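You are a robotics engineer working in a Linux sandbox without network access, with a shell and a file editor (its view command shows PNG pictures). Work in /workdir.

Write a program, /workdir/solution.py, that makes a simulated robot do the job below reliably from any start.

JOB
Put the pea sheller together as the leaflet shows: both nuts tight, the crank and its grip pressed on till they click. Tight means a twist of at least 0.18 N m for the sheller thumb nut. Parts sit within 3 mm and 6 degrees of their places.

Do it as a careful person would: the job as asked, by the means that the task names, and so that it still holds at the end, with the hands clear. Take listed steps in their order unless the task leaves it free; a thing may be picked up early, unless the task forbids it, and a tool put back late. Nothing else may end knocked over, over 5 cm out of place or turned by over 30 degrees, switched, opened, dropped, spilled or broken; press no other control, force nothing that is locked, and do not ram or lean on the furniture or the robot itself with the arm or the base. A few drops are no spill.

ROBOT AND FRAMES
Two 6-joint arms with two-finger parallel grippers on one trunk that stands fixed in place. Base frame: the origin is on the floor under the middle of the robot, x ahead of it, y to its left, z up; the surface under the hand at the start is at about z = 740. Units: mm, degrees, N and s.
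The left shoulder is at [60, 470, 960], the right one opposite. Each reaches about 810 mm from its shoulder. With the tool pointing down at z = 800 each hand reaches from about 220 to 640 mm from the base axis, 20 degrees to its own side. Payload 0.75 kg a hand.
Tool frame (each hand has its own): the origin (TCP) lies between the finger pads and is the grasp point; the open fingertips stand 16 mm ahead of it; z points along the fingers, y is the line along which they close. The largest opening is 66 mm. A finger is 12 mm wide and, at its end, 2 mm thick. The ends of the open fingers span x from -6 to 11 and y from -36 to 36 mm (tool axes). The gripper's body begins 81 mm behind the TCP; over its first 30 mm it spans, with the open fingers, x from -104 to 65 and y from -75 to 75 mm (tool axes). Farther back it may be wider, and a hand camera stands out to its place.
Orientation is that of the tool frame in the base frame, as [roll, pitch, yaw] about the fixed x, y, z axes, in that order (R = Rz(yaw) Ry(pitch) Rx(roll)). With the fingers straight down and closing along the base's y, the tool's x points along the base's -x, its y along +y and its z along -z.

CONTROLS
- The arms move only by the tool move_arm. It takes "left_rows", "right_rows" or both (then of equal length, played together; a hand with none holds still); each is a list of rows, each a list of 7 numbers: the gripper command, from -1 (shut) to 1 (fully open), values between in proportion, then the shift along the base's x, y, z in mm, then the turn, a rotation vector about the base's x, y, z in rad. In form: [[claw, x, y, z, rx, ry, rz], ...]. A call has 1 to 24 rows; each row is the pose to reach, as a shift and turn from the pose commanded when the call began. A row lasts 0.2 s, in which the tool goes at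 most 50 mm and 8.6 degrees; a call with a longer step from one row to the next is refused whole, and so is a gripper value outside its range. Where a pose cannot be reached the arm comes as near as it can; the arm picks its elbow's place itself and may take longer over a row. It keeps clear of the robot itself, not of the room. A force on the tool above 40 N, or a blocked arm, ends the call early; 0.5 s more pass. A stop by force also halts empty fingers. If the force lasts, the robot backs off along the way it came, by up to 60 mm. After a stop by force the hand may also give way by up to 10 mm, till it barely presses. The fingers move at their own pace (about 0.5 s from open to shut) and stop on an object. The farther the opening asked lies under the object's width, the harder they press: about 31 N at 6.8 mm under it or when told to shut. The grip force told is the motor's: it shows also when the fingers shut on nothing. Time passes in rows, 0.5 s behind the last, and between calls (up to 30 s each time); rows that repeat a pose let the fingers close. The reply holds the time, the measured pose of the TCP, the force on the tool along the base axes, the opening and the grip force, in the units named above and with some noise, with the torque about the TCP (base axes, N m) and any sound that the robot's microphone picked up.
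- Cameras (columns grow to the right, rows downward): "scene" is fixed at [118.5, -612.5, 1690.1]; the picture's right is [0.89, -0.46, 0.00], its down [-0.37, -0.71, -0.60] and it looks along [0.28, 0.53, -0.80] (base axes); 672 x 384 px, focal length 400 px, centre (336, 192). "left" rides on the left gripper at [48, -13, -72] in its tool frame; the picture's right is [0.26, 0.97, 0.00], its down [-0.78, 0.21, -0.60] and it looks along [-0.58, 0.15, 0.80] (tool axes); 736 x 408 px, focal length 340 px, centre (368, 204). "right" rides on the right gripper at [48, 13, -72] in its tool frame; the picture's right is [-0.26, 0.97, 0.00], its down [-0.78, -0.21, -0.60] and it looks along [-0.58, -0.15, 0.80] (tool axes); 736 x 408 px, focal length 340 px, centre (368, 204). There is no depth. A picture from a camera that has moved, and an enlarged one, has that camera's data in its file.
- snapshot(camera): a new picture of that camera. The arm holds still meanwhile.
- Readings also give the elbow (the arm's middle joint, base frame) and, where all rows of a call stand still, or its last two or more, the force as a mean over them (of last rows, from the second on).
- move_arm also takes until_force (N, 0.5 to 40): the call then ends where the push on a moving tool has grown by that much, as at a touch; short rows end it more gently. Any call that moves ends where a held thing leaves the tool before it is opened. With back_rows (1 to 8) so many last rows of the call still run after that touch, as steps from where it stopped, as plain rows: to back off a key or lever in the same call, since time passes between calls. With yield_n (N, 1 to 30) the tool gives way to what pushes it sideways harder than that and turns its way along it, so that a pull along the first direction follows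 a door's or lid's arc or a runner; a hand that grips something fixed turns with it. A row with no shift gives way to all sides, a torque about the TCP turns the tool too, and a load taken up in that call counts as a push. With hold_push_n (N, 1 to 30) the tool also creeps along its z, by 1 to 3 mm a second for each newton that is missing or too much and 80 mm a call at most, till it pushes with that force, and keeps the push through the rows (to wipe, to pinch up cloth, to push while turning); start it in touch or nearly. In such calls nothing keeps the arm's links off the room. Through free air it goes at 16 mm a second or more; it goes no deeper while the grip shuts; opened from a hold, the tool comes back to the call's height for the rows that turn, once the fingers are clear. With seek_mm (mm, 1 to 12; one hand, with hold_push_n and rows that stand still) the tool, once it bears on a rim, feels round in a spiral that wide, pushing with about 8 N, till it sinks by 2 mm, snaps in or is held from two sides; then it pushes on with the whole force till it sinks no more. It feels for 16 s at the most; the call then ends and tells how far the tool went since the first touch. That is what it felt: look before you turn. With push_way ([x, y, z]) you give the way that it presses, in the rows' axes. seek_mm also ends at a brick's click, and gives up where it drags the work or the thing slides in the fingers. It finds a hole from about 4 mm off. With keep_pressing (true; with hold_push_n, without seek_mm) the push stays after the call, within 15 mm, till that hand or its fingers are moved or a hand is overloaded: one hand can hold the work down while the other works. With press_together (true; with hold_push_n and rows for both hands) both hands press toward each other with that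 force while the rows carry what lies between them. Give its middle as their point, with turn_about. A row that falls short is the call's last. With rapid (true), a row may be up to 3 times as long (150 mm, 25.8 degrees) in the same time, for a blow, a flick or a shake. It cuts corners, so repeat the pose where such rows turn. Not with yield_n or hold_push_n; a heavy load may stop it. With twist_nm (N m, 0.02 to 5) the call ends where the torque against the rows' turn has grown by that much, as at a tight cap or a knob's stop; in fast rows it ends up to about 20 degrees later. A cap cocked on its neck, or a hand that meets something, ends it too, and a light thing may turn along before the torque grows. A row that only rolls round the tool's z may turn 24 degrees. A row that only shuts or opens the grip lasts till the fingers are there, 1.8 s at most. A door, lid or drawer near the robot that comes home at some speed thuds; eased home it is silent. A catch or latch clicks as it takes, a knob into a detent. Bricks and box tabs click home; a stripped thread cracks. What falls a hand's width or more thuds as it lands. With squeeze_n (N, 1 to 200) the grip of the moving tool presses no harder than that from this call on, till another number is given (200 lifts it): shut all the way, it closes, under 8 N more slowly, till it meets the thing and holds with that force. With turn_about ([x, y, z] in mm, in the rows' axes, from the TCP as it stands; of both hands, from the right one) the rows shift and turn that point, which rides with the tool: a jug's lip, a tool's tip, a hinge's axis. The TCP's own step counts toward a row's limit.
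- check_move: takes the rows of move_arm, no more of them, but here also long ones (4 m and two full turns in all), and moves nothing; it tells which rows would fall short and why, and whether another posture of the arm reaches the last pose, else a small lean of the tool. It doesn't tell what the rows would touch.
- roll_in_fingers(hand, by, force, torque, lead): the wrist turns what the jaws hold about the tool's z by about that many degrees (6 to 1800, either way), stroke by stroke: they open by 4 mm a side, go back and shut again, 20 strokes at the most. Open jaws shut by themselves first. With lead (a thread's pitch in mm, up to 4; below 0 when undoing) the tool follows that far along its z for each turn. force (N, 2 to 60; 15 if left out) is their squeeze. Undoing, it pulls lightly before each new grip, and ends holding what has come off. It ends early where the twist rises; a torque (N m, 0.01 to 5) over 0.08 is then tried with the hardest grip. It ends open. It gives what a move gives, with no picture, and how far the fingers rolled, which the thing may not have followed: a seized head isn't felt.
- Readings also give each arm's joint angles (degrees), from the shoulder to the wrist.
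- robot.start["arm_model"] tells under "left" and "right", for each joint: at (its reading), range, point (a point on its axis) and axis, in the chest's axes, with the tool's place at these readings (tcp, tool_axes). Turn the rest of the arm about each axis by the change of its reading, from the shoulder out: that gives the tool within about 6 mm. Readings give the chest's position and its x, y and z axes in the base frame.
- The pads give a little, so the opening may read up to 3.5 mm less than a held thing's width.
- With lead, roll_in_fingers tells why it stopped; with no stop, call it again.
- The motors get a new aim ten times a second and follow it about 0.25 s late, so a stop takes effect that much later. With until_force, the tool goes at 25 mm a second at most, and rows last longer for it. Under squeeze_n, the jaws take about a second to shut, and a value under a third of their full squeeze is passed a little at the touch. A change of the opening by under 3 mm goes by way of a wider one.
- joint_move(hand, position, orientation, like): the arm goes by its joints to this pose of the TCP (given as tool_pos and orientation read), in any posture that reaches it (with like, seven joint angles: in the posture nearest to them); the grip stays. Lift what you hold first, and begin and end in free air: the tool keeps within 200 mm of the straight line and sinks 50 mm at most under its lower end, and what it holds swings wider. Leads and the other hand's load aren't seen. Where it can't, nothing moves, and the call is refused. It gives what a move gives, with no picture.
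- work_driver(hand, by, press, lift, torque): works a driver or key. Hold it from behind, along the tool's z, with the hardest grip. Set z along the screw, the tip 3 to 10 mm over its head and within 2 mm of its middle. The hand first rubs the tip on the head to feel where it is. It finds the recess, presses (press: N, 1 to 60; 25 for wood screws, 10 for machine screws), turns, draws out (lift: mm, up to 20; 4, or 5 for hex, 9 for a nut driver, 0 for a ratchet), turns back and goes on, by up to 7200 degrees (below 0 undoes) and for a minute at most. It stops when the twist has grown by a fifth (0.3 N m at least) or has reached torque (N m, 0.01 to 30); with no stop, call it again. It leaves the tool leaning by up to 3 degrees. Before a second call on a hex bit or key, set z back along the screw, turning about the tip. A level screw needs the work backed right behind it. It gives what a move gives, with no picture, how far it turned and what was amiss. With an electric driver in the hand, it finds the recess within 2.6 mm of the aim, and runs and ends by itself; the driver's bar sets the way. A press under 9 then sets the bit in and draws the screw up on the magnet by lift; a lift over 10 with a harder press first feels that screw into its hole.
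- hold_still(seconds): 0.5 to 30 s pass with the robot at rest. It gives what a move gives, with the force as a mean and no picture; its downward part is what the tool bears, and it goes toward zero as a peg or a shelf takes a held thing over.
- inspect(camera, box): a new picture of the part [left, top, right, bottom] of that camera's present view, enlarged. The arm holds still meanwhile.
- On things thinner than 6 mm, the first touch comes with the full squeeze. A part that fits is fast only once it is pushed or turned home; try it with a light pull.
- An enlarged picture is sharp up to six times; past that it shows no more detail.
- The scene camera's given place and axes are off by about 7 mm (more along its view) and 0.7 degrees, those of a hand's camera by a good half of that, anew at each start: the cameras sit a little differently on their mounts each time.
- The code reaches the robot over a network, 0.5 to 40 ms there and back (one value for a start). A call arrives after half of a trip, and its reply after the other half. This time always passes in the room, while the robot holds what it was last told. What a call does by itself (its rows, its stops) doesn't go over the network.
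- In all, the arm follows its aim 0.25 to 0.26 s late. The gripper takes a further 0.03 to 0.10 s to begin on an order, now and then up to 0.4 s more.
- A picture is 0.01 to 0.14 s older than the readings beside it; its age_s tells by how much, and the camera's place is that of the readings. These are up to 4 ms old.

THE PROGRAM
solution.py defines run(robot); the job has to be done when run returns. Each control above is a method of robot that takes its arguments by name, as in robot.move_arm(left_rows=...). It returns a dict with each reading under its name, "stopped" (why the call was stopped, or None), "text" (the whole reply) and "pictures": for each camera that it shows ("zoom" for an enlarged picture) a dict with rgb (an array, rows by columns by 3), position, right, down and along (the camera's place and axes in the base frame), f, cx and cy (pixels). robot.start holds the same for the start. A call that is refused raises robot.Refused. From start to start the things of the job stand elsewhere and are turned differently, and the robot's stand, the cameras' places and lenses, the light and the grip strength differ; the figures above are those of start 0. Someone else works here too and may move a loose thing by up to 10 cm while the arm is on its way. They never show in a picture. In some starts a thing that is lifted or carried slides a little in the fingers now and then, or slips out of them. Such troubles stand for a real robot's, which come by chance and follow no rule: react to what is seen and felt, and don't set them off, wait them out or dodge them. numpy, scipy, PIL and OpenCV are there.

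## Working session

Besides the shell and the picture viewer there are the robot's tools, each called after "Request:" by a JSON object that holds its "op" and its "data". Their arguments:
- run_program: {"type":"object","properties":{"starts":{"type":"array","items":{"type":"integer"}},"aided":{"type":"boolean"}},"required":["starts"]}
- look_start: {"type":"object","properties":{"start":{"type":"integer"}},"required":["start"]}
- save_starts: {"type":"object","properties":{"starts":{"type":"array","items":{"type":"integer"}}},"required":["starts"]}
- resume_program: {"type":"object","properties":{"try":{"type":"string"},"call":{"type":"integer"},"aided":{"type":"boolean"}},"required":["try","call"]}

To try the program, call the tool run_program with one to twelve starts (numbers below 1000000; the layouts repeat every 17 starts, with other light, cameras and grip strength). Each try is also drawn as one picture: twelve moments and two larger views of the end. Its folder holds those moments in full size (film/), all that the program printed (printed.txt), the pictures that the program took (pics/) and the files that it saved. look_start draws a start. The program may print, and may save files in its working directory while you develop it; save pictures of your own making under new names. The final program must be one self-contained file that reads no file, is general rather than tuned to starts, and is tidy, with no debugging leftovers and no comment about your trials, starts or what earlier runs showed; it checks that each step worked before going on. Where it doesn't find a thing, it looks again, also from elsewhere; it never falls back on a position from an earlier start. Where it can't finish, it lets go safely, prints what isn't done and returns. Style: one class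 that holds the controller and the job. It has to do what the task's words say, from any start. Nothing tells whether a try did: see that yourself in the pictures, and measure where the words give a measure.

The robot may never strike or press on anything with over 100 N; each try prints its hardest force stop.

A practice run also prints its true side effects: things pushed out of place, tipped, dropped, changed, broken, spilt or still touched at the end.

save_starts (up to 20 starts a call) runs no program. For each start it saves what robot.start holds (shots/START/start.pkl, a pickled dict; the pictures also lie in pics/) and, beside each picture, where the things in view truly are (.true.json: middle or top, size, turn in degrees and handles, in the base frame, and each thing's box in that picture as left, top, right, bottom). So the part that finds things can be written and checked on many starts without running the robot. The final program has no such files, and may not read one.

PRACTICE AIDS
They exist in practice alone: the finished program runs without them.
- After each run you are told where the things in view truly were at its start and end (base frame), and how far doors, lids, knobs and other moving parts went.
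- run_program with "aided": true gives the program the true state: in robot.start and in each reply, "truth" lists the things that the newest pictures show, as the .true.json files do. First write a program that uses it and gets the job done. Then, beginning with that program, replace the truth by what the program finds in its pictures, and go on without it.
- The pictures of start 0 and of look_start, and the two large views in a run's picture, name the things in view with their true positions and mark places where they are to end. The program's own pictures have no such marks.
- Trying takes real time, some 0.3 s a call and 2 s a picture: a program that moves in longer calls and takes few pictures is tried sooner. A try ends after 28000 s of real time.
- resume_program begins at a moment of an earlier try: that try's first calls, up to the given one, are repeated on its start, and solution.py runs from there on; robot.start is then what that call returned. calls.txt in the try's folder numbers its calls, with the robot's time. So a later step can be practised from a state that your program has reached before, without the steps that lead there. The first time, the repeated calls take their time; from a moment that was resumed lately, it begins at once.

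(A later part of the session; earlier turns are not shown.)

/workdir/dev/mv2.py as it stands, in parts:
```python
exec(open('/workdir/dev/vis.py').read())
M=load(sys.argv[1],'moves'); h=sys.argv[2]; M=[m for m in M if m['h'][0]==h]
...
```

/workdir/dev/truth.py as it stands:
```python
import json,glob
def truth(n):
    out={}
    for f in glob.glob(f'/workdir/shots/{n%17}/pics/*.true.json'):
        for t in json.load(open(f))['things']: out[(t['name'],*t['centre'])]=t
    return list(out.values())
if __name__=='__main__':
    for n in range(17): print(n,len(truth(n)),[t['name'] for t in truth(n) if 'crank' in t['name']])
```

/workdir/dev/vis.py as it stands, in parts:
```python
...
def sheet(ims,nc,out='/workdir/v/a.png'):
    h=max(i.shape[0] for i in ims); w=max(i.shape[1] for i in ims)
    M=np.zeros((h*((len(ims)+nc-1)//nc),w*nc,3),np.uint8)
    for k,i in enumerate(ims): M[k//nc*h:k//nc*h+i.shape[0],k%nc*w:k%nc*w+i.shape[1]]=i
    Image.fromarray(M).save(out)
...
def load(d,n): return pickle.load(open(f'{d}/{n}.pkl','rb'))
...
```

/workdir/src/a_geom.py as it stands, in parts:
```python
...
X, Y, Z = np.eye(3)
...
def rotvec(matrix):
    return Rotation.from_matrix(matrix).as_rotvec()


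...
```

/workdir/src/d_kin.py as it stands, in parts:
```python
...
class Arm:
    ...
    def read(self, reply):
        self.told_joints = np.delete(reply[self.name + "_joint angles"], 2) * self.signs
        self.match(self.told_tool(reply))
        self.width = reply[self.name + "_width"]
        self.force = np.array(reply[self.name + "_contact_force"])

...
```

```bash
cd /workdir; cat src/j_job.py dev/dbg.py dev/e6.py dev/vis.py dev/sub.py
```

```text
    # ------------------------------------------------------------ bringing the frame within reach

    def berth(self):
        """Where the frame should stand: both studs under a hand that points straight down, the crank's side free."""
        boards = [self.furniture[arm.name + " board"] for arm in self.arms]
        middle = np.mean([place[1, 3] for _, place in boards])
        facing = 90 * np.sign(heading(self.frame[:3, 0]))
        nuts = np.mean([thing.centre for thing in self.things if thing.kind is NUT] or [self.arms[0].shoulder], axis=0)
        nearer = min(self.arms, key=lambda arm: np.linalg.norm(arm.shoulder - nuts))

        def cost(place):
            studs = apply(place, [(x, 20, 0) for x in (-62, 62)])
            excess = {arm: np.maximum(np.linalg.norm((studs - arm.shoulder)[:, :2], axis=1) - 535, 0) for arm in self.arms}
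            outline = apply(place, [(x, y, 5) for x, y in [*itertools.product((-85, 85), (-105, 105)), (150, 0)]])
            return (np.sum(np.min(list(excess.values()), axis=0) ** 2) / 10 + min(excess[nearer].max(), 60) + abs(place[1, 3]) / 10
                    + 500 * (self.room(outline[None], np.zeros(5), boards)[0] < 2) + 3 * max(abs(wrapped(heading(place[:3, 0]) - facing)) - 12, 0)
                    + 20 * (place is not self.frame))

        x = max(self.top[0, 0] + 85, 345)
        return min([self.frame] + [pose((x, middle + y, self.table), turn(Z, facing)) for y in range(-75, 76, 5)], key=cost)

    def towing(self, arm, frames):
        """Ways for an arm to keep hold of a guide pin while the frame takes those poses: cost and tool poses."""
        turns = frames[:, :3, :3] @ frames[0, :3, :3].T
        tools = []
        x = 62 * arm.side * np.sign(frames[-1, 1, 0])
        for y, follows, yaw, tilt in itertools.product((-42, 42), (0, 1), range(0, 360, 20), range(-45, 46, 15)):
            rotations = (turns if follows else np.eye(3)[None]) @ turn(Z, yaw) @ turn(Y, 180 + tilt)
            tools.append(np.tile(np.eye(4), (len(frames), 1, 1)))
            tools[-1][:, :3, :3], tools[-1][:, :3, 3] = rotations, frames[:, :3] @ (x, y, 81, 1) - rotations @ (3.5, 0, 10)
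        tools = np.array(tools)
        costs, joints = self.strain(arm, tools)
        costs = np.where(np.abs(np.diff(joints, axis=1)).max((1, 2)) < 15, costs.max(1), np.inf)
        for k in (len(frames) - 1, len(frames) // 2, 0):
            self.frame, live = frames[k], np.isfinite(costs)
            costs[live] = np.maximum(costs[live], self.rate(arm, None, tools[live, k], 10, 0 * Z, 3))
        return [(costs[k], tools[k]) for k in np.argsort(costs)[:100] if np.isfinite(costs[k])]

    def tow_plan(self, goal):
        """Tool poses for both hands that slide the frame to the goal, or as far toward it as they can."""
        frames = np.array([self.frame, *self.between(self.frame, goal, 6)])
        left, right = self.arms
        while len(frames) > 2:
            pairs = itertools.product(self.towing(left, frames), self.towing(right, frames))
            for (_, ours), (_, theirs) in sorted(pairs, key=lambda pair: pair[0][0] + pair[1][0]):
                some = [0, len(frames) // 2, -1]
                if self.apart(*self.arm_balls(left, left.inverse(ours[some]), 16), right, right.inverse(theirs[some]), 16).min() > 35:
                    return frames, {left: ours, right: theirs}
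            frames = frames[:len(frames) // 2 + 1]
        raise Setback("the hands can't both reach the frame")

    def tow(self, goal):
        """Slides the frame over the table with a hand on a guide pin at each side."""
        frames, paths = self.tow_plan(goal)
        for arm, tools in paths.items():
            self.fingers(arm, 16)
            self.travel(arm, arm.inverse(tools[0] @ pose((0, 0, -STANDOFF))))
            seen = self.sight_frame(arm, self.look(arm), self.bodies([FRAME]))
            if seen is None:
                raise Setback("the frame isn't where it was")
            tool = seen @ inv(frames[0]) @ tools[0]
            self.straight(arm, tool @ pose((0, 0, -15)), 0.3)
            self.settle(arm, tool @ pose((0, 0, -15)), way=tool[:3, 2], across=1.2, along=3, degrees=2, tries=4)
            self.straight(arm, tool, 0.15, free=False)
            self.settle(arm, tool, across=1.5, degrees=2.5, tries=3)
        try:
            for arm in self.arms:
                self.fingers(arm, 0)
            if any(abs(arm.width - 5.2) > 2.5 for arm in self.arms):
                raise Setback("a hand missed its pin")
            before = [apply(arm.tool, (3.5, 0, 10)) for arm in self.arms]
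            self.doubt_frame(3, 6)
            self.play({arm: arm.aims(arm.inverse(tools))[0] for arm, tools in paths.items()}, 0.15)
            lags = {arm: np.clip((tools[-1] - arm.tool)[:3, 3] * (1, 1, 0), -12, 12) for arm, tools in paths.items()}
            self.play({arm: arm.aims(arm.inverse(shifted(paths[arm][-1], lag))[None])[0] for arm, lag in lags.items()}, 0.1)
            after = [apply(arm.tool, (3.5, 0, 10)) for arm in self.arms]
            rotation = turn(Z, heading(after[1] - after[0]) - heading(before[1] - before[0]))
            self.frame = pose((np.mean(after, 0) - rotation @ np.mean(before, 0)) * (1, 1, 0), rotation) @ self.frame
        finally:
            self.relax(*self.arms)
            for arm in self.arms:
                self.fingers(arm, 16)
            for arm in self.arms:
                self.straight(arm, arm.tool @ pose((0, 0, -STANDOFF)), 0.3, free=False)
        for arm in self.arms:
            if self.sight_frame(arm, self.look(arm), self.bodies([FRAME])) is None:
                raise Setback("the frame isn't where it was")

    def site_frame(self):
        """Clears the frame's way and draws it to where the hands can work on it from above."""
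        for _ in range(16):
            goal = self.berth()
            if np.linalg.norm(offset(self.frame, goal) * (100, 100, 100, 1, 1, 1)) < 12:
                return
            lane = [(FRAME.shape, place) for place in self.between(self.frame, goal, 25)]
            in_way = [thing for thing in self.things if thing.seat is None
                      and self.room(thing.corners[None], np.zeros(len(thing.corners)), lane)[0] < 12]
            try:
                if in_way:
                    plan = self.prepare(in_way[0], keep_out=lane)
                    self.pick(in_way[0], plan)
                    self.put_down(plan.arm, plan.spot)
                else:
                    self.tow(goal)
            except Setback as setback:
                self.recover(setback)
        raise Setback("the frame couldn't be drawn within reach")

    # ------------------------------------------------------------ the job

    def fit_part(self, seat, moves):
        """Makes one move with a part for that seat: into the seat, or to a spot from which it can get there."""
        loose = [thing for thing in self.things if thing.kind is seat.kind and thing.seat is None]
        if not loose:
            self.search()
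            return
        thing = min(loose, key=lambda thing: np.linalg.norm(thing.centre - (self.frame @ seat.place)[:3, 3]))
        plan = self.prepare(thing, goal=self.seat_costs(thing, seat), patience=4 + 3 * moves)
        arm = plan.arm
        self.pick(thing, plan)
        if plan.spot is not None:
            self.put_down(arm, plan.spot)
            return
        self.lower(arm, seat, self.enter(arm, seat))
        self.release(arm, 2.5)
        thing.seat, seat.thing = seat, thing
        self.fingers(arm, OPENING) if self.clearance(arm, arm.joints, OPENING)[0] > 5 else None
        self.misfit(arm, seat)

    def recover(self, setback):
        print("setback:", setback)
        raise setback

    def install(self, seat):
        for moves in range(12):
            try:
                self.fit_part(seat, moves)
            except Setback as setback:
                self.recover(setback)
            if seat.thing is not None:
                return
        raise Setback("the %s couldn't be fitted" % seat.kind.name)
import pickle, time, traceback, sys
np.set_printoptions(precision=1,suppress=True,linewidth=200)
OUT=open('o.txt','w')
class G: calls=0; job=None
def log(*a): print(*[round(float(x),2) if isinstance(x,(float,np.floating)) else x for x in a],file=OUT,flush=True)
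DEG=np.array([57.3,57.3,57.3,1,1,1])
class Counted:
    def __init__(s,r): s.r=r; s.start=r.start; s.Refused=r.Refused
    def __getattr__(s,n):
        f=getattr(s.r,n)
        def g(**k): G.calls+=1; return f(**k)
        return g
def light(v): return dict(pic=dict(rgb=cv2.imencode('.jpg',v.rgb,[cv2.IMWRITE_JPEG_QUALITY,95,cv2.IMWRITE_JPEG_SAMPLING_FACTOR,cv2.IMWRITE_JPEG_SAMPLING_FACTOR_444])[1],f=v.f,cx=v.middle[0]+.5,cy=v.middle[1]+.5),camera=v.camera,tool=v.fingers[0][1],wood=v.wood)
MOVES=[]; SHOTS=[]
def wrap(name,after=None,before=None):
    f=getattr(PeaSheller,name)
    def g(self,*a,**k):
        x=before(self,*a,**k) if before else None
        r=f(self,*a,**k)
        if after: after(self,r,x,*a,**k)
        return r
    setattr(PeaSheller,name,g)
def now(j): return '[%d %.0fs]'%(G.calls,j.reply['t'])
def tilt(T): return round(angle(T[:3,2],Z),1)
def _f(j,r,x,arm,path,pace=1.0,free=True,**o): MOVES.append(dict(h=arm.name,q0=x[0],a0=x[1],sag=x[2],path=np.atleast_2d(path)[-2:],q1=arm.joints,a1=arm.aim.copy(),off=arm.offsets,free=free,load=arm.load.kind.name if arm.load else None,force=arm.force,t=j.reply['t'],call=G.calls))
wrap('follow',_f,lambda j,arm,*a,**k:(arm.joints,arm.aim.copy(),arm.sag.copy()))
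def _l(j,v,x,arm,point=None,field=None):
    fr=sys._getframe(2); by=[]
    while fr and len(by)<3:
        if fr.f_code.co_name not in ('g','close_up'): by.append(fr.f_code.co_name)
        fr=fr.f_back
    v.index=len(SHOTS); SHOTS.append(dict(light(v),h=arm.name,point=point,width=arm.width,t=j.reply['t'],call=G.calls,by=by,q=arm.told_joints,frame=j.frame,fits=[],hold=arm.hold,load=arm.load.kind.name if arm.load else None))
wrap('look',_l)
_fit=View.fit
NAMES={id(k.shape):k.name for k in KIT+[FRAME]}
def fit(self,shape,place,*a,**k):
    r=_fit(self,shape,place,*a,**k); G.fit=r; G.view=getattr(self,'index',None)
    if G.view is not None and G.view<len(SHOTS) and id(shape) in NAMES: SHOTS[G.view]['fits'].append((NAMES[id(shape)],place,r.pose,r.score,r.length))
    return r
View.fit=fit
def hook(name,fmt,before=None):
    if hasattr(PeaSheller,name): wrap(name,lambda j,r,x,*a,**k:log(now(j),name,*fmt(j,r,x,*a,**k)),before)
hook('prepare',lambda j,r,x,th,**k:(th.kind.name,r.arm.name,'at',th.centre,'moved',th.centre-x,'tilt',tilt(th.pose),'m',th.merit,'w',r.grasp.width,'way',r.grasp.tool[:3,2],'spot',None if r.spot is None else r.spot[:3,3],'v',len(SHOTS)-1),lambda j,th,**k:th.centre)
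hook('pick',lambda j,r,x,th,p:('width',p.arm.width,'fit',G.fit.score,G.fit.length,th.centre-x,'hold-nom',offset(inv(p.arm.hold),inv(inv(p.tool)@G.pose0))*DEG),lambda j,th,p:(setattr(G,'pose0',th.pose),th.centre)[1])
def _gd(j,arm,x):
    pad=pose((3.5,0,10)); return offset(pad,arm.hold@inv(x)@pad)*DEG
hook('gauge',lambda j,r,x,arm:(r.score,round(r.length),'d',_gd(j,arm,x),'w',arm.width,'v',len(SHOTS)-1),lambda j,arm:arm.hold)
wrap('sight_frame',lambda j,r,x,arm,*a,**k:log(now(j),'  sight',G.fit.score,round(G.fit.length),None if r is None else (offset(x,r)*DEG),'v',len(SHOTS)-1) if 'leaflet' in j.furniture else None,lambda j,*a,**k:j.frame)
hook('push',lambda j,r,x,arm,tool,way,most:('short',r,'err',(arm.tool-tool)[:3,3]@j.frame[:3,:3],offset(tool,arm.tool)[:3]*57.3,'F',arm.force,'calls',G.calls-x),lambda j,*a:G.calls)
wrap('settle',lambda j,r,x,arm,tool,spot=(0,0,10),*a,**k:log(now(j),'  settle',r,(apply(arm.tool,spot)-apply(tool,spot))@j.frame[:3,:3],offset(tool,arm.tool)[:3]*57.3,'n',G.calls-x) if arm.load or not r else None,lambda j,*a,**k:G.calls)
hook('misfit',lambda j,r,x,arm,seat:(seat.kind.name,*r,'v',len(SHOTS)-1))
hook('tow',lambda j,r,x,goal:('from',x[:3,3],heading(x[:3,0]),'goal',goal[:3,3],'got',j.frame[:3,3],heading(j.frame[:3,0])),lambda j,goal:j.frame)
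def _c(j,r,x,control,**k):
    if r.get('sound') or r['stopped'] or 'click' in r['text'] or 'thud' in r['text'] or control!='move_arm': log(now(j),'!!',control,r['stopped'],[l for l in r['text'].split('\n') if not l.startswith(('left_','right_','chest','t:','truth'))])
wrap('call',_c)
def dump(name,x): pickle.dump(x,open(name+".pkl","wb"))
SHAPES=dict(BOARD=BOARD,BOARD_RIM=BOARD_RIM,CRADLES=CRADLES,LEAFLET=LEAFLET)
def freeze(j):
    seats=[s for st in j.steps for s in st]
    th=[dict(name=t.kind.name,pose=t.pose,cov=t.covariance,merit=t.merit,support=t.support,sightings=t.sightings,seat=seats.index(t.seat) if t.seat else None,view=getattr(t.view,'index',None),pic=light(t.view) if t.view is not None and t.seat is None else None) for t in j.things]
    arms=[{k:(j.things.index(v) if k=='load' and v is not None else v) for k,v in vars(a).items()} for a in j.arms]
    furn={k:(next((n for n,x in SHAPES.items() if x is s),None) or [p.corners for p in s.solids],T) for k,(s,T) in j.furniture.items()}
    rest={k:v for k,v in vars(j).items() if k not in('robot','arms','things','furniture','steps','reply')}
    return dict(things=th,arms=arms,furn=furn,rest=rest,calls=G.calls,t=j.reply['t'],start={k:(v if k!='pictures' else {n:dict(p,rgb=cv2.imencode('.png',p['rgb'])[1]) for n,p in v.items() if n!='scene'}) for k,v in j.robot.start.items() if k!='truth'} if G.first else None)
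def unshot(s):
    p=dict(s['pic']); p['rgb']=cv2.imdecode(p['rgb'],1); v=View(p,s['camera'],s['wood']); v.fingers=[(finger_shape(round(s.get('width',66),1)),s['tool'])]; return v
def thaw(robot,st,start):
    reply=robot.start; robot.start=dict(start,pictures={n:dict(p,rgb=cv2.imdecode(p['rgb'],1)) for n,p in start['pictures'].items()})
    j=PeaSheller(robot); vars(j).update(st['rest']); K={k.name:k for k in KIT}; seats=[s for x in j.steps for s in x]
    for t in st['things']:
        th=Thing(K[t['name']],t['pose'],t['cov'],unshot(t['pic']) if t['pic'] else None,t['merit'],t['support']); th.sightings=t['sightings']; j.things.append(th)
        if t['seat'] is not None: th.seat=seats[t['seat']]; th.seat.thing=th
    for a,d in zip(j.arms,st['arms']):
        vars(a).update(d); a.load=None if d['load'] is None else j.things[d['load']]
    j.furniture={k:(SHAPES[s] if isinstance(s,str) else Shape([Piece(c,[(c[0],c[1])]) for c in s],100),T) for k,(s,T) in st['furn'].items()}
    j.reply=dict(reply,t=st['t']); G.calls=st['calls']; return j
G.first=True; STATES={}
def mark(j,name):
    st=freeze(j)
    if G.first: STATES['start']=st['start']; G.first=False
    STATES[G.calls]=dict(st,name=name,start=None); log('=====',now(j),name,'cpu %.0f wall %.0f'%(time.process_time()-G.c0,time.time()-G.t0))
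def begin(robot,resume=None):
    G.t0,G.c0=time.time(),time.process_time(); robot=Counted(robot)
    if resume:
        S=pickle.load(open('/workdir/runs/%s/states.pkl'%resume[0],'rb')); G.job=thaw(robot,S[resume[1]],S['start']); STATES['start']=S['start']; G.first=False
    else: G.job=PeaSheller(robot)
    return G.job
def finish(j):
    mark(j,'end'); dump('shots',SHOTS); dump('moves',MOVES); dump('states',STATES)
RESUME=None
def run(robot):
    j=begin(robot,RESUME)
    try:
        if not RESUME: j.survey()
        mark(j,'surveyed'); log('missing',[k.name for k in j.missing()])
        j.site_frame()
        for step in j.steps[:8]:
            for seat in step:
                if seat.thing is None: mark(j,seat.kind.name); j.install(seat)
        mark(j,'nuts')
    except Exception: log(traceback.format_exc())
    finish(j)
import os; os.environ['OMP_NUM_THREADS']='1'
import pickle,sys,json,glob,time
for _f in sorted(glob.glob('/workdir/src/*.py'))[:1]: pass
exec(compile(''.join(open(f).read() for f in sorted(glob.glob('/workdir/src/*.py'))),'/workdir/solution.py','exec'))
np.set_printoptions(precision=2,suppress=True,linewidth=170)
from PIL import Image
def campose(p): return pose(p['position'],orthonormal(np.array([p['right'],p['down'],p['along']]).T))
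def mkview(p): return View(p,campose(p))
def draw(v,items,others=(),sc=1,flip=True,crop=None,txt=None,gain=1):
    im=cv2.resize(np.clip(v.rgb*float(gain),0,255).astype(np.uint8),None,fx=sc,fy=sc,interpolation=cv2.INTER_CUBIC if sc>=1 else cv2.INTER_AREA).copy()
    cols=[(255,0,0),(0,255,0),(255,255,0),(255,0,255),(0,255,255)]
    for k,(s,T) in enumerate(items):
        P,t,w,_=v.visible(s,T,[o for o in list(others)+list(items) if o[1] is not T],most=5000,fingers=False)
        for u in v.project(apply(T,P)): cv2.circle(im,tuple((((u+.5)*sc-.5)*16).astype(int)),12,cols[k%5],-1,cv2.LINE_AA,4)
    if crop is not None:
        s,T=items[0]; c=(v.project(apply(T,s.centre))*sc).astype(int); im=cv2.getRectSubPix(im,crop,(float(np.clip(c[0],crop[0]/2,max(crop[0]/2,im.shape[1]-crop[0]/2))),float(np.clip(c[1],crop[1]/2,max(crop[1]/2,im.shape[0]-crop[1]/2)))))
    if flip: im=im[::-1,::-1].copy()
    if txt: cv2.putText(im,txt,(3,14),0,0.5,(255,255,255),1,cv2.LINE_AA)
    return im
def sheet(ims,nc,out='/workdir/v/a.png'):
    h=max(i.shape[0] for i in ims); w=max(i.shape[1] for i in ims)
    M=np.zeros((h*((len(ims)+nc-1)//nc),w*nc,3),np.uint8)
    for k,i in enumerate(ims): M[k//nc*h:k//nc*h+i.shape[0],k%nc*w:k%nc*w+i.shape[1]]=i
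    Image.fromarray(M).save(out)
class FakeRobot:
    def __init__(s,n): s.start=pickle.load(open(f'/workdir/shots/{n}/start.pkl','rb'))
KINDS={k.name:k for k in KIT}
def shot(s):
    p=dict(s['pic'])
    if p['rgb'].ndim<3: p['rgb']=cv2.imdecode(p['rgb'],1)
    v=View(p,s['camera'],s.get('wood',(.17,.31))); v.fingers=[(finger_shape(round(s.get('width',66),1)),s['tool'])]; return v
def load(d,n): return pickle.load(open(f'{d}/{n}.pkl','rb'))
exec(open('/workdir/dev/truth.py').read().split('if __name__')[0])
def sub(p,*pairs):
    p='/workdir/'+p; s=open(p).read()
    for a,b in pairs:
        assert a in s,(p,a); s=s.replace(a,b)
    open(p,'w').write(s)
def cut(p,a,b,new):
    p='/workdir/'+p; s=open(p).read(); i=s.index(a); k=s.index(b,i+1) if b else len(s); open(p,'w').write(s[:i]+new+s[k:])
```

```bash
cd /workdir; cat src/c_view.py
```

```text
# ---------------------------------------------------------------- pictures

PAINTS = [("wood", 0.05, 0.02), ("wood", -0.05, 0.01), ("grey", -0.15, -0.22), ("gold", 0.13, 0.36), ("gold", 0.03, 0.62),
          ("red", 0.63, -0.12), ("blue", -0.46, -0.45), ("green", -0.6, 0.1), ("cloth", 0.45, 0.2), ("cloth", -0.5, -0.22)]


def chroma(rgb):
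    """Log ratios of red to green and of green to blue, which shadows hardly change."""
    logs = np.log(cv2.GaussianBlur(np.asarray(rgb, np.float32), (0, 0), 0.7) + 5)
    return logs[..., :2] - logs[..., 1:]


def wood_colour(rgb):
    colours = chroma(rgb)
    return np.median(colours[(colours > (0.06, 0.15)).all(2) & (np.mean(rgb, 2) > 50)], axis=0)


class Fit:
    """A fitted pose, what the picture tells about it, and what share of how much edge agreed."""

    def __init__(self, place, information=None, score=0.0, length=0.0):
        self.pose, self.score, self.length = place, score, length
        self.information = np.zeros((6, 6)) if information is None else information


class View:
    """One picture with the pose of its camera; finds shapes in it by their edges."""

    def __init__(self, picture, camera, wood=(0.17, 0.31)):
        self.rgb, self.wood = np.asarray(picture["rgb"]), np.float32(wood)
        self.f, self.middle = picture["f"], np.array([picture["cx"], picture["cy"]]) - 0.5
        self.camera = camera
        self.size = np.array(self.rgb.shape[1::-1])
        self.fingers = []
        self._levels = {}

    def tone(self):
        """Log brightness and two stretched colour differences, so that shadows count for little."""
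        r, g, b = np.log(self.rgb.astype(np.float32) + 12).transpose(2, 0, 1)
        return cv2.GaussianBlur(np.dstack([(r + g + b) / 3, 1.5 * (r - g), 1.5 * (g - b)]), (0, 0), 0.8)

    def labels(self):
        """For each pixel, the nearest of the PAINTS."""
        u, v = (chroma(self.rgb) - self.wood).transpose(2, 0, 1)
        return np.argmin([(u - a) ** 2 + (v - b) ** 2 for _, a, b in PAINTS], axis=0).astype(np.uint8)

    def painted(self, paints):
        return np.array([name in paints for name, _, _ in PAINTS])[self.labels]

    @property
    def eye(self):
        return self.camera[:3, 3]

    def project(self, points):
        p = apply(inv(self.camera), points)
        return self.middle + self.f * p[..., :2] / np.maximum(p[..., 2:], 1)

    def ray(self, pixel):
        return unit(self.camera[:3, :3] @ np.r_[(np.asarray(pixel) - self.middle) / self.f, 1])

    def on_level(self, pixel, height):
        ray = self.ray(pixel)
        return self.eye + ray * (height - self.eye[2]) / min(ray[2], -0.05)

    def scale(self, point):
        """Pixels to the millimetre at a point."""
        return self.f / max((point - self.eye) @ self.camera[:3, 2], 20)

    def unhidden(self, points, others, fingers=True):
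        seen = np.ones(len(points), bool)
        for bodies, grow in ((others, -0.15), (self.fingers if fingers else (), 0.4)):
            for shape, place in bodies:
                back = inv(place)
                seen[seen] = ~shape.hides(apply(back, self.eye), apply(back, points[seen]), grow)
        return seen

    def visible(self, shape, place, others=(), most=700, fingers=True):
        """The edge samples of a shape that the picture should show, and the length they stand for."""
        eye = apply(inv(place), self.eye)
        points, tangents, trust = shape.edges(eye)
        pixels = self.project(apply(place, points))
        keep = np.flatnonzero(((pixels > 3) & (pixels < self.size - 4)).all(1))
        stride = 1 + len(keep) // (3 * most)
        keep = keep[::stride]
        keep = keep[~shape.hides(eye, points[keep])]
        keep = keep[self.unhidden(apply(place, points[keep]), others, fingers)]
        keep = keep[np.abs((unit(points[keep] - eye) * tangents[keep]).sum(1)) < 0.98]
        length = trust[keep].sum() * stride * shape.step
        keep = keep[::1 + len(keep) // most]
        return points[keep], tangents[keep], trust[keep], length

    def normals(self, place, points, tangents):
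        pixels = self.project(apply(place, points))
        along = unit(self.project(apply(place, points + 0.1 * tangents)) - pixels)
        return pixels, np.c_[-along[:, 1], along[:, 0]]

    def jacobian(self, place, points, normals):
        """How far each edge moves across itself, in pixels, for a twist of the shape."""
        local = inv(self.camera) @ place
        p = apply(local, points)
        pull = np.c_[normals, -(normals * p[:, :2]).sum(1) / p[:, 2]] * (self.f / p[:, 2:]) @ local[:3, :3]
        return np.c_[np.cross(points, pull), pull]

    def across(self, pixels, normals, reach, expected):
        """Distance along each normal to the likeliest edge in the picture, and its strength."""
        steps = np.arange(-reach - 2, reach + 3, dtype=np.float32)
        line = pixels[:, None] + steps[None, :, None] * normals[:, None]
        along = np.c_[normals[:, 1], -normals[:, 0]][:, None]
        tones = sum(cv2.remap(self.tone, (line + k * along).astype(np.float32), None, cv2.INTER_LINEAR,
                              borderMode=cv2.BORDER_REPLICATE) for k in (-1.5, 0, 1.5)) / 3
        slope = np.linalg.norm(tones[:, 2:] - tones[:, :-2], axis=2)
        left, mid, right = slope[:, :-2], slope[:, 1:-1], slope[:, 2:]
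        strength = np.where((mid >= left) & (mid > right), mid ** 2 / (mid ** 2 + 0.09 ** 2), 0)
        best = (strength * np.exp(-0.5 * (steps[2:-2] / expected) ** 2)).argmax(1)
        row = np.arange(len(best))
        a, b, c = left[row, best], mid[row, best], right[row, best]
        fine = np.clip(0.5 * (a - c) / np.minimum(a - 2 * b + c, -1e-6), -0.5, 0.5)
        return best - reach + fine, strength[row, best]

    def _oriented(self, level):
        """Edge strength in eight directions, in the picture shrunk level times."""
        if level not in self._levels:
            tone = cv2.resize(self.tone, None, fx=1 / level, fy=1 / level, interpolation=cv2.INTER_AREA)
            gx, gy = (cv2.Sobel(tone, cv2.CV_32F, *d) / 4 for d in ((1, 0), (0, 1)))
            xx, yy, xy = (gx * gx).sum(2), (gy * gy).sum(2), (gx * gy).sum(2)
            energy = xx + yy + 0.1 ** 2
            maps = []
            for a in np.arange(8) * np.pi / 8:
                part = np.maximum((xx - yy) * np.cos(2 * a) + 2 * xy * np.sin(2 * a), 0) / energy
                maps.append(cv2.GaussianBlur(part * part, (0, 0), 0.7))
            self._levels[level] = np.array(maps)
        return self._levels[level]

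    def slide(self, shape, place, reach, others=(), most=250, fingers=True):
        """Shifts a shape across the picture, by up to reach mm, to where its edges agree best."""
        centre = apply(place, shape.centre)
        scale = self.scale(centre)
        level = int(np.clip(round(min(reach * scale / 14, shape.radius * scale / 14)), 1, 6))
        points, tangents, trust, _ = self.visible(shape, place, others, most, fingers)
        if len(points) < 8:
            return place, 0.0
        pixels, normals = self.normals(place, points, tangents)
        maps, n = self._oriented(level), int(np.ceil(reach * scale / level))
        spots = np.round((pixels + 0.5) / level - 0.5).astype(int)
        bins = np.round(np.arctan2(normals[:, 1], normals[:, 0]) * 8 / np.pi).astype(int) % 8
        span = np.arange(-n, n + 1)
        rows = np.clip(spots[:, 1, None] + span, 0, maps.shape[1] - 1)
        columns = np.clip(spots[:, 0, None] + span, 0, maps.shape[2] - 1)
        votes = np.tensordot(trust / trust.sum(), maps[bins[:, None, None], rows[:, :, None], columns[:, None]], 1)
        votes *= 1 - 0.1 * (span[:, None] ** 2 + span ** 2) / n ** 2
        row, column = np.unravel_index(votes.argmax(), votes.shape)
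        return self.moved(place, centre, level * np.array([span[column], span[row]])), float(votes.max())

    def moved(self, place, centre, pixels):
        """A pose shifted across the picture by that many pixels."""
        seen = self.eye + self.ray(self.project(centre) + pixels) * np.linalg.norm(centre - self.eye)
        return shifted(place, seen - centre)

    def outline(self, bodies, corner=(0, 0), zoom=1.0, size=None):
        """The pixels that bodies cover, in the picture or in a scaled part of it."""
        mask = np.zeros(self.size[::-1] if size is None else size, np.uint8)
        for shape, place in bodies:
            pixels = np.clip((self.project(apply(place, shape.corners)) - corner) * zoom * 16, -1e6, 1e6).astype(np.int32)
            for piece in np.split(pixels, shape.cuts):
                cv2.fillConvexPoly(mask, cv2.convexHull(piece), 1, shift=4)
        return mask

    def covered(self, bodies, margin=2):
        """The pixels taken by the fingers and by those bodies."""
        return cv2.dilate(self.outline([*self.fingers, *bodies]), np.ones((2 * margin + 1,) * 2)) > 0

    def evidence(self, paints, bodies):
        """1 where the picture shows those paints, -1 where it doesn't, 0 where a body may hide them."""
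        return np.where(self.covered(bodies), 0, 2 * self.painted(paints).astype(np.float32) - 1)

    def match(self, shape, places, evidence, reach=0.0, fineness=20):
        """Shifts poses that share a centre to where their outlines suit the evidence; gives them with scores."""
        centre = apply(places[0], shape.centre)
        middle = self.project(centre)
        extent = max(np.abs(self.project(apply(place, shape.corners)) - middle).max() for place in places[::1 + len(places) // 40])
        zoom = min(1.0, 1.2 * fineness / extent)
        half, slack = int(1.1 * extent * zoom) + 4, int(reach * self.scale(centre) * zoom)
        warp = np.c_[zoom * np.eye(2), half + slack - zoom * middle]
        patch = cv2.warpAffine(cv2.blur(evidence, (int(1 / zoom) | 1,) * 2), warp, (2 * (half + slack) + 1,) * 2)
        result = []
        for place in places:
            inside = self.outline([(shape, place)], middle - half / zoom, zoom, (2 * half + 1,) * 2).astype(np.float32)
            around = cv2.dilate(inside, np.ones((1 + 2 * (fineness // 10),) * 2)) - inside
            scores = cv2.matchTemplate(patch, inside / max(inside.sum(), 1) - around / max(around.sum(), 1), cv2.TM_CCORR)
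            _, best, _, spot = cv2.minMaxLoc(scores)
            result.append((best / 2, place, (np.array(spot) - slack) / zoom))
        result.sort(key=lambda entry: -entry[0])
        return [(score, self.moved(place, centre, pixels)) for score, place, pixels in result[:40]]

    def blobs(self, bodies, height, open_share=0.6):
        """Patches of paint amid wood, apart from the bodies: paint, place at that height, extent in mm."""
        hidden, wood = self.covered(bodies, 3), self.painted(["wood"])
        hidden[[0, 1, -2, -1]] = hidden[:, [0, 1, -2, -1]] = True
        result = []
        for paint in ("green", "red", "blue", "gold", "grey"):
            mask = cv2.morphologyEx((self.painted([paint]) & ~hidden).astype(np.uint8), cv2.MORPH_OPEN, np.ones((3, 3)))
            _, labels, stats, middles = cv2.connectedComponentsWithStats(mask)
            for k in sorted(np.flatnonzero(stats[1:, 4] > 30) + 1, key=lambda k: -stats[k, 4]):
                point = self.on_level(middles[k], height)
                scale = self.scale(point)
                around = (cv2.dilate((labels == k).astype(np.uint8), np.ones((9, 9))) > 0) & (labels != k)
                if (stats[k, 4] > 70 * scale ** 2 and 1 - hidden[around].mean() > open_share
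                        and wood[around & ~hidden].mean() > 0.35):
                    result.append((paint, point, max(stats[k, 2:4]) / scale))
        return result

    def shows(self, points, others=(), margin=15):
        """Which of the points lie well inside the picture with nothing in front of them."""
        pixels = self.project(points)
        return ((pixels > margin) & (pixels < self.size - margin)).all(1) & self.unhidden(points, others)

    def fit(self, shape, place, covariance, others=(), prior=None, reach=2.5, rounds=9, fingers=True):
        """Refines a pose whose edges lie within reach mm; covariance tells how sure the prior is."""
        prior = place if prior is None else prior
        stiffness = np.linalg.inv(covariance)
        scale = self.scale(apply(place, shape.centre))
        noise = np.hypot(0.5, 0.12 * scale)
        widths = np.geomspace(max(reach * scale / 2, 2 * noise), 1.5 * noise, rounds)
        for k, width in enumerate(widths):
            if k % 3 == 0:
                points, tangents, trust, length = self.visible(shape, place, others, fingers=fingers)
                if len(points) < 10:
                    return Fit(place)
            pixels, normals = self.normals(place, points, tangents)
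            gaps, strength = self.across(pixels, normals, int(2.5 * width) + 1, 1.3 * width)
            jacobian = self.jacobian(place, points, normals)
            pull, twist = offset(place, prior), np.zeros(6)
            share = min(1.0, 40 / len(points)) / noise ** 2
            for _ in range(3):
                weights = trust * strength / (1 + ((gaps - jacobian @ twist) / width) ** 2) ** 2
                information = share * (jacobian.T * weights) @ jacobian
                twist = np.linalg.solve(information + stiffness,
                                        share * jacobian.T @ (weights * gaps) + stiffness @ pull)
            place = nudge(place, twist)
        agree = strength * np.exp(-0.5 * ((gaps - jacobian @ twist) / (1.5 * noise)) ** 2)
        return Fit(place, information, float(trust @ agree / trust.sum()), length)
```

```bash
cd /workdir; cat src/g_find.py
```

```text
    # ------------------------------------------------------------ telling how a part lies

    def ground(self, points):
        """The height of the table, or of a board on it, under points."""
        boards = [place for name, (_, place) in self.furniture.items() if name.endswith("board")]
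        return self.table + 9 * sum((np.abs(points - place[:3, 3])[..., :2] < (160, 135)).all(-1) for place in boards)

    def guesses(self, kind, view, point, evidence, reach, leaning):
        """The poses near a point whose outlines suit the evidence best, lying flat or leaning."""
        small = kind.shape.radius < 45
        ups = kind.leanings(55 if small else 16, 18 if small else 15) if leaning else kind.ups
        places = [pose(point - r @ kind.shape.centre, r) for r in kind.attitudes(ups, 15 if small else 10)]
        result = []
        for score, place in view.match(kind.shape, places, evidence, reach) if places else ():
            centre = apply(place, kind.shape.centre)
            height = centre[2] - apply(place, kind.shape.corners)[:, 2].min()
            result.append((score, shifted(place, view.on_level(view.project(centre), self.table + 5 + height) - centre)))
        return result

    @staticmethod
    def judge(kind, view, place, evidence, others, reach=None):
        """Fits a pose to one picture."""
        loose = spread(8, 5 + 0.05 * kind.shape.radius)
        fit = view.fit(kind.shape, place, loose, others, reach=reach or 1.5 + 0.06 * kind.shape.radius, rounds=12)
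        outline = max(view.match(kind.shape, [fit.pose], evidence, 0, 40)[0][0], 0)
        depth = np.r_[0, 0, 0, 0.02 * apply(inv(fit.pose), view.eye)]
        covariance = np.linalg.inv(np.linalg.inv(loose) + fit.information) + spread(0.3, 0.2) + np.outer(depth, depth)
        return Thing(kind, fit.pose, covariance, view, np.sqrt(fit.score * outline), (fit.score - 0.3) * fit.length * outline ** 2)

    def recognise(self, kinds, view, point, others=(), reach=None):
        """Ways in which a part of those kinds could lie near a point, the likeliest first."""
        evidence = {kind: view.evidence(kind.paints, others) for kind in kinds}
        found = []
        for leaning in (False, True):
            guesses = {kind: self.guesses(kind, view, point, evidence[kind], reach or 0.6 * kind.shape.radius, leaning)
                       for kind in kinds}
            least = max([0.4] + [0.82 * guessed[0][0] for guessed in guesses.values() if guessed])
            found += [self.judge(kind, view, place, evidence[kind], others)
                      for kind in kinds for score, place in guesses[kind][:12] if score > least]
            if not found:
                return []
            best = max(found, key=lambda thing: thing.merit)
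            kinds = [best.kind]
            if best.kind.shape.radius > 45 and best.merit > 0.7:
                break
        return sorted((thing for thing in found if thing.kind is best.kind), key=lambda thing: -thing.support)

    def examine(self, thing, view):
        """Looks for a part where it should lie, and weighs what is found against its last picture."""
        kind, others = thing.kind, self.bodies([thing])
        others += [body for body in self.screens(thing)[len(others):] if not view.unhidden(thing.corners, [body], False).all()]
        evidence, earlier = view.evidence(kind.paints, others), thing.view
        start = view.match(kind.shape, [thing.pose], evidence, 10, 40)[0][1]
        found = [self.judge(kind, view, start, evidence, others), *self.recognise([kind], view, thing.centre, others)[:4]]
        found = [new for new in found if new.merit > 0.5]
        if earlier is not None and found:
            evidence = earlier.evidence(kind.paints, others)
            for new in found:
                rays = unit([new.centre - view.eye, earlier.eye - thing.centre]).T
                along = np.linalg.solve(rays.T @ rays + 0.01 * np.eye(2), rays.T @ (thing.centre - new.centre))[0]
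                old = self.judge(kind, earlier, shifted(new.pose, np.clip(along, -15, 15) * rays[:, 0]), evidence, others)
                if old.merit > 0.5 and np.linalg.norm(old.centre - new.centre) < 20:
                    new.absorb(old.pose, old.covariance + spread(0.5, 1.2))
                    new.support, new.sightings = new.support + old.support, 2
        if found:
            vars(thing).update(vars(max(found, key=lambda new: new.support)))
            self.rest(thing)
        return bool(found)

    def rest(self, thing):
        """Uses the knowledge that a loose part lies on the table or on a board."""
        if "leaflet" not in self.furniture:
            return
        lowest = thing.corners[thing.corners[:, 2].argmin()]
        tilt = min(angle(thing.pose[:3, :3] @ twin[:3, :3] @ up, Z) for twin in thing.kind.twins for up in thing.kind.ups)
        level = min(self.ground(thing.centre), self.ground(lowest) if tilt > 2.5 else np.inf)
        gap = level - lowest[2] + 2 * (thing.kind in (GREEN_ROLLER, CREAM_ROLLER))
        upward = np.r_[0, 0, 0, thing.pose[2, :3]]
        variance = upward @ thing.covariance @ upward + 0.7 ** 2
        if gap ** 2 < 9 * variance:
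            gain = thing.covariance @ upward / variance
            thing.pose, thing.covariance = nudge(thing.pose, gain * gap), thing.covariance - variance * np.outer(gain, gain)

    def close_up(self, arm, thing):
        return self.look(arm, thing.centre, 1.6 * thing.shape.radius + 45)

    # ------------------------------------------------------------ surveying the table

    def missing(self):
        kinds = [thing.kind for thing in self.things]
        return [kind for kind in dict.fromkeys(KIT) if kinds.count(kind) < KIT.count(kind)]

    def scan(self, arm, view):
        """Looks closely at each patch of paint that no known thing explains, and at things seen only once."""
        for thing in [thing for thing in self.things if thing.sightings < 2 and thing.seat is None]:
            if (view.shows(thing.corners, self.bodies([thing])).mean() > 0.9 and view.scale(thing.centre) > 0.6
                    and (thing.view is None or angle(thing.view.eye - thing.centre, view.eye - thing.centre) > 15)
                    and not self.examine(thing, self.close_up(arm, thing))):
                self.things.remove(thing)
        known = len(self.things)
        for paint, point, extent in view.blobs(self.bodies(), self.table + 14):
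            kinds = [kind for kind in dict.fromkeys(KIT) if kind.paints[0] == paint and 0.7 < extent / kind.shape.radius < 3.2]
            if (kinds and view.scale(point) > 0.55 and (point[:2] > self.top[0] - 10).all() and (point[:2] < self.top[1]).all()
                    and view.unhidden(point[None] - 12 * unit(point - view.eye) - 14 * Z, self.bodies()[known:])[0]
                    and not any(thing.shape.distance(apply(inv(thing.pose), [point]))[0] < 8 for thing in self.things)):
                found = self.recognise(kinds, self.look(arm, point, 1.3 * extent + 50), point, self.bodies())
                if found and found[0].merit > 0.55:
                    self.things.append(found[0])
                    self.rest(found[0])

    def spot_frame(self, view):
        """The pose of the frame as one picture has it, searched for with no knowledge of it; or None."""
        evidence, fits = view.evidence(FRAME.paints, ()), [Fit(None)]
        for paint, point, extent in view.blobs((), self.table + 70, 0.2):
            for depth in (0.9, 0.95, 1, 1.05, 1.1) if paint == "blue" and extent > 120 else ():
                centre = view.eye + depth * (point - view.eye)
                places = [pose(centre - r @ FRAME.shape.centre, r) for r in FRAME.attitudes([Z], 5)]
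                for _, place in view.match(FRAME.shape, places, evidence, 70, 30)[:3]:
                    fits.append(view.fit(FRAME.shape, place, spread(5, 30), reach=12, rounds=21))
        best = max(fits, key=lambda fit: fit.score)
        return best.pose if best.score > 0.42 else None

    def find_frame(self, arm):
        """Finds the frame afresh, trying several viewpoints."""
        for x, y in ((470, 70), (420, 180), (420, -40), (560, 70), (350, 70)):
            posture = self.lookout(arm, np.array([x, y, self.table]), 380, 25, -40 * arm.side)
            if posture is not None:
                self.travel(arm, posture)
                view = self.look(arm)
                seen = self.spot_frame(view)
                if seen is not None:
                    if self.frame is not None and seen[:3, 0] @ self.frame[:3, 0] < 0:
                        seen = seen @ FRAME.twins[1]
                    self.frame = pose((*seen[:2, 3], self.table), turn(Z, heading(seen[:3, 0])))
                    self.doubt_frame(5, 30)
                    if self.sight_frame(arm, view, guess=seen) is not None:
                        return
        raise Setback("the frame wasn't found")

    def study_frame(self, arm):
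        """Calibrates an arm on the frame from several sides; tells how much better the studs fit than turned about."""
        shape, sightings, agreement = Shape(studs(), 1.0), 0, 0.0
        for azimuth, slant in ((-40, 30), (-100, 35), (30, 30), (170, 15), (-70, 20), (0, 20), (-140, 25), (-30, 45)):
            posture = self.lookout(arm, apply(self.frame, (0, 0, 60)), 290, slant, azimuth * arm.side)
            if posture is None or sightings == 4:
                continue
            self.travel(arm, posture)
            view = self.look(arm)
            seen = self.spot_frame(view) if sightings == 0 else None
            if seen is not None and seen[:3, 0] @ self.frame[:3, 0] < 0:
                seen = seen @ FRAME.twins[1]
            if self.sight_frame(arm, view, guess=seen) is not None:
                sightings += 1
                if sightings > 2:
                    view = self.look(arm, apply(self.frame, (0, 0, 150)), 130)
                    scores = [view.fit(shape, self.frame @ twin, spread(0.3, 1)).score for twin in FRAME.twins]
                    agreement += scores[0] - scores[1]
        if sightings < 3:
            raise Setback("the %s camera didn't see the frame well" % arm.name)
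        return agreement

    def sweep_table(self, arm, cells, seen, times, azimuth=None, searching=False):
        """Looks over the cells on an arm's side till each has been seen that often; gives the pictures."""
        near = np.linalg.norm(cells[:, None] - cells, axis=2)
        ours = (cells[:, 1] - 40) * arm.side > 0
        views = []
        while True:
            gain = (near < 140) @ (np.maximum(times - seen, 0) ** 2 * ours) * (seen < times) * ours
            if gain.max() < (2 if searching else 5) or searching and not self.missing():
                return views
            target = gain.argmax()
            seen[near[target] < 45] += 1
            posture = self.lookout(arm, cells[target], 370, 20 if azimuth is None else 30, azimuth)
            if posture is not None:
                self.travel(arm, posture)
                views.append(self.look(arm))
                self.scan(arm, views[-1])
                if searching:
                    self.weed()
                seen += views[-1].shows(cells + 15 * Z, self.bodies()[-1:], 25) & (np.linalg.norm(cells - views[-1].eye, axis=1) < 560)

    def cells(self):
        """Points all over the table, but for those under the frame and the leaflet."""
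        xs, ys = (np.arange(low + 15, high, 35) for low, high in self.top.T)
        cells = np.array([(x, y, self.table) for x in xs for y in ys])
        for shape, place in [(FRAME.shape, self.frame), *([self.furniture["leaflet"]] if "leaflet" in self.furniture else [])]:
            cells = cells[shape.distance(apply(inv(place), cells + Z)) > 0]
        return cells

    def mosaic(self, views, xs, ys, height):
        """The colours on a level, put together from several pictures; NaN where none shows them."""
        points = np.stack([*np.meshgrid(xs, ys, indexing="ij"), np.full((len(xs), len(ys)), height)], -1)
        total = np.zeros(points.shape)
        for view in views:
            free = ~view.covered([(FRAME.shape, self.frame)], 3)
            layers = np.dstack([chroma(view.rgb) - view.wood, np.ones_like(free)]).astype(np.float32) * free[..., None]
            nearness = (300 / np.linalg.norm(points - view.eye, axis=2)) ** 8
            total += cv2.remap(layers, view.project(points).astype(np.float32), None, cv2.INTER_NEAREST) * nearness[..., None]
        return np.where(total[..., 2:] > 1e-5, total[..., :2] / (total[..., 2:] + 1e-12), np.nan)

    @staticmethod
    def lay(values, length, width, yaw=0.0):
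        """For each 2 mm cell, how much higher the values are inside than outside the near edge and
        the sides of a rectangle whose near edge is centred there."""
        half = int(max(length, width / 2) / 2) + 25
        grid = 2.0 * np.stack(np.mgrid[-half:half + 1, -half:half + 1], -1) @ turn(Z, yaw)[:2, :2]
        depth = np.minimum(grid[..., 0], width / 2 - np.abs(grid[..., 1]))
        template = np.clip(depth, -1, 1) * (np.abs(depth) < 16) * (grid[..., 0] < length)
        known = np.isfinite(values).astype(np.float32)
        inside, outside = (np.maximum(sign * template, 0).astype(np.float32) for sign in (1, -1))
        means = [cv2.filter2D(np.nan_to_num(values).astype(np.float32), -1, band, borderType=cv2.BORDER_CONSTANT)
                 / (cv2.filter2D(known, -1, band, borderType=cv2.BORDER_CONSTANT) + 0.1 * band.sum()) for band in (inside, outside)]
        return means[0] - means[1]

    @staticmethod
    def step(places, profile, low, high):
        """Where between low and high a profile rises most."""
        rise = np.convolve(profile, np.repeat([1.0, -1.0], 6), "same")
        return places[np.where((places > low) & (places < high), np.nan_to_num(rise), -9).argmax()] - 1

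    def map_furniture(self, views):
        """Finds the two boards, the table's edges and the leaflet; a wall runs along the left edge."""
        xs, ys = np.arange(150, 860, 2.0), np.arange(-850, 950, 2.0)
        u, v = self.mosaic(views, xs, ys, self.table + 9).transpose(2, 0, 1)
        pale = self.lay(np.where((np.abs(u) < 0.13) & (np.abs(v) < 0.13), -u, np.nan), 300, 270)
        sides = [np.where(np.outer((xs > 260) & (xs < 420), np.abs(ys - self.frame[1, 3] - 300 * arm.side) < 160), pale, -1)
                 for arm in self.arms]
        row = sum(side.max(1) for side in sides).argmax()
        boards = [np.array([xs[row] + 160, ys[side[row].argmax()], self.table]) for side in sides]
        for arm, board in zip(self.arms, boards):
            self.furniture[arm.name + " board"], self.furniture[arm.name + " rim"] = (BOARD, pose(board)), (BOARD_RIM, pose(board))
        middle = np.mean(boards, axis=0)
        u, v = self.mosaic(views, xs, ys, self.table).transpose(2, 0, 1)
        redness = np.ma.masked_invalid(np.clip(u, -0.2, 0.1))
        rows = redness[:, np.abs(ys - middle[1]) < 550].mean(1).filled(np.nan)
        columns = redness[np.abs(xs - middle[0]) < 160].mean(0).filled(np.nan)
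        near = self.step(xs, rows, middle[0] - 280, middle[0] - 175)
        right = self.step(ys, columns, boards[1][1] - 520, boards[1][1] - 200)
        left = self.step(ys, -columns, boards[0][1] + 200, boards[0][1] + 520)
        self.top = np.array([(near, right), (middle[0] + 300, left)])
        self.furniture["wall"] = (self.furniture["wall"][0], pose((0, left, 0)))
        allowed = np.outer(xs > middle[0] + 120, np.abs(ys - middle[1]) < 250)
        scores = {yaw: self.lay(-np.clip(v, -0.25, 0), 40, 422, yaw) * allowed for yaw in np.arange(-20, 21, 1.0)}
        yaw = max(scores, key=lambda yaw: scores[yaw].max())
        row, column = np.unravel_index(scores[yaw].argmax(), u.shape)
        self.furniture["leaflet"] = (LEAFLET, pose((xs[row], ys[column], self.table), turn(Z, yaw)))
        self.furniture["unknown"] = (Shape(box((middle[0] + 280, 1100), (-800, 800), (700, 810)), 100), pose())

    def weed(self):
        """Forgets what can't be a part: things off the table or in the leaflet, and the worst of too many."""
        shape, place = self.furniture["leaflet"]
        kept = []
        for thing in sorted(self.things, key=lambda thing: (thing.seat is None, -thing.merit - 0.2 * thing.sightings)):
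            if (thing.seat is not None or (thing.centre[:2] > self.top[0]).all() and (thing.centre[:2] < self.top[1]).all()
                    and shape.distance(apply(inv(place), [thing.centre]))[0] > 0
                    and [other.kind for other in kept].count(thing.kind) < KIT.count(thing.kind)):
                kept.append(thing)
        self.things = kept

    def search(self):
        """Looks over the table, from a new side each round, till no part is missing."""
        cells = self.cells()
        for azimuth in (None, 60, -60, 150):
            seen = np.zeros(len(cells))
            for arm in self.arms:
                if self.missing():
                    self.park(self.other(arm))
                    self.sweep_table(arm, cells, seen, 1, azimuth, searching=True)

    def survey(self):
        """Calibrates both arms and finds the frame, the furniture and the parts."""
        left, right = self.arms
        for arm in self.arms:
            self.calibrate_mount(arm, self.view(arm, self.robot.start["pictures"][arm.name]))
        self.park(right)
        self.find_frame(left)
        agreement = self.study_frame(left)
        self.park(left)
        if agreement + self.study_frame(right) < 0:
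            about = np.eye(36)
            about[30:, 30:] = adjoint(FRAME.twins[1])
            self.frame, self.doubt = self.frame @ FRAME.twins[1], about @ self.doubt @ about.T
        cells = self.cells()
        middling = np.abs(cells[:, 1] - self.frame[1, 3])
        seen = 1.0 * (cells[:, 0] > 650) * (1 + (middling < 150)) + (middling > 520) + (cells[:, 0] < 280)
        views = self.sweep_table(right, cells, seen, 2)
        self.park(right)
        views += self.sweep_table(left, cells, seen, 2)
        self.map_furniture(views)
        self.weed()
        for thing in self.things:
            self.rest(thing)
            if thing.kind in (GREEN_ROLLER, CREAM_ROLLER):
                self.furniture[thing.kind.name + " cradles"] = (CRADLES, pose(thing.pose[:3, 3], turn(Z, heading(thing.pose[:3, 2]) + 90)))
        self.search()
```

```bash
cd /workdir; cat > dev/t16.py <<'E'
exec(open('/workdir/dev/vis.py').read())
ims=[]
for s in (0,3):
    R=load(f'runs/016_start{s}','R')
    q=np.array([r[2] for r in R]); T=np.array([r[3] for r in R]); tags=[r[0] for r in R]
    exp=np.zeros((len(R),3)); 
    for i,t in enumerate(tags):
        exp[i]=exp[i-1]+{'E':(0,0,-1),'F':(1,0,0),'G':(0,1,0)}.get(t,(0,0,0)) if i else 0
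    P=T[:,:3,3]-T[0,:3,3]-exp; A=np.array([np.degrees(rotvec(t[:3,:3]@T[0,:3,:3].T)) for t in T])
    def plot(Y,sc,title):
        im=np.full((260,900,3),255,np.uint8); cols=[(255,0,0),(0,160,0),(0,0,255),(200,160,0),(200,0,200),(0,180,180)]
        for g in range(-6,7): cv2.line(im,(0,130-g*20),(900,130-g*20),(220,220,220) if g else (100,100,100),1)
        for i in range(1,len(tags)):
            if tags[i]!=tags[i-1]: cv2.line(im,(int(i*4.2),0),(int(i*4.2),260),(150,150,150),1); cv2.putText(im,tags[i],(int(i*4.2)+2,255),0,.5,(0,0,0))
        for k in range(Y.shape[1]): cv2.polylines(im,[np.c_[np.arange(len(Y))*4.2,130-Y[:,k]*20/sc].astype(np.int32)],False,cols[k],1,cv2.LINE_AA)
        cv2.putText(im,title+' grid %g'%sc,(3,14),0,.5,(0,0,0)); return im
    ims.append([plot(P,2,'pos err xyz'),plot(A,.25,'rot xyz'),plot(q[:,:]-q[0],0.25,'joints')])
sheet([ims[s][k] for k in range(3) for s in range(2)],2)
print(R[-1][1],[r[1] for r in R[:5]])
E
python3 dev/t16.py; cat runs/016_start0/printed.txt
```

```text
246.5 [1.2, 2.0, 2.7, 3.4, 4.2]
t: 244.9
left_tool_pos: [385.3, 161.5, 885.1]
left_orientation: [178.6, -1.7, 180.0]
left_contact_force: [5.1, -4.4, -1.2]
left_moment: [0.06, 0.09, -0.02]
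left_width: 66.1
left_finger_force: 0.2
left_joint angles: [43.4, 25.2, 0.0, 88.7, 0.3, 68.4, 43.2]
left_elbow: [192.1, 343.4, 1205.2]
right_tool_pos: [397.6, -229.5, 1005.9]
right_orientation: [-179.6, -0.5, -179.9]
right_contact_force: [-0.2, -1.4, -0.1]
right_moment: [0.01, 0.0, 0.0]
right_width: 65.9
right_finger_force: 0.0
right_joint angles: [35.5, 11.7, 0.0, 85.3, 0.0, 83.8, 35.4]
right_elbow: [159.3, -399.7, 1242.0]
left joints allow a turn about the tool's z of: [210.0, -130.0]
chest position: [-0.0, -0.1, 960.0]
chest axes: [[1.0, 0.0, 0.0], [0.0, 1.0, 0.0], [0.0, 0.0, 1.0]]
```

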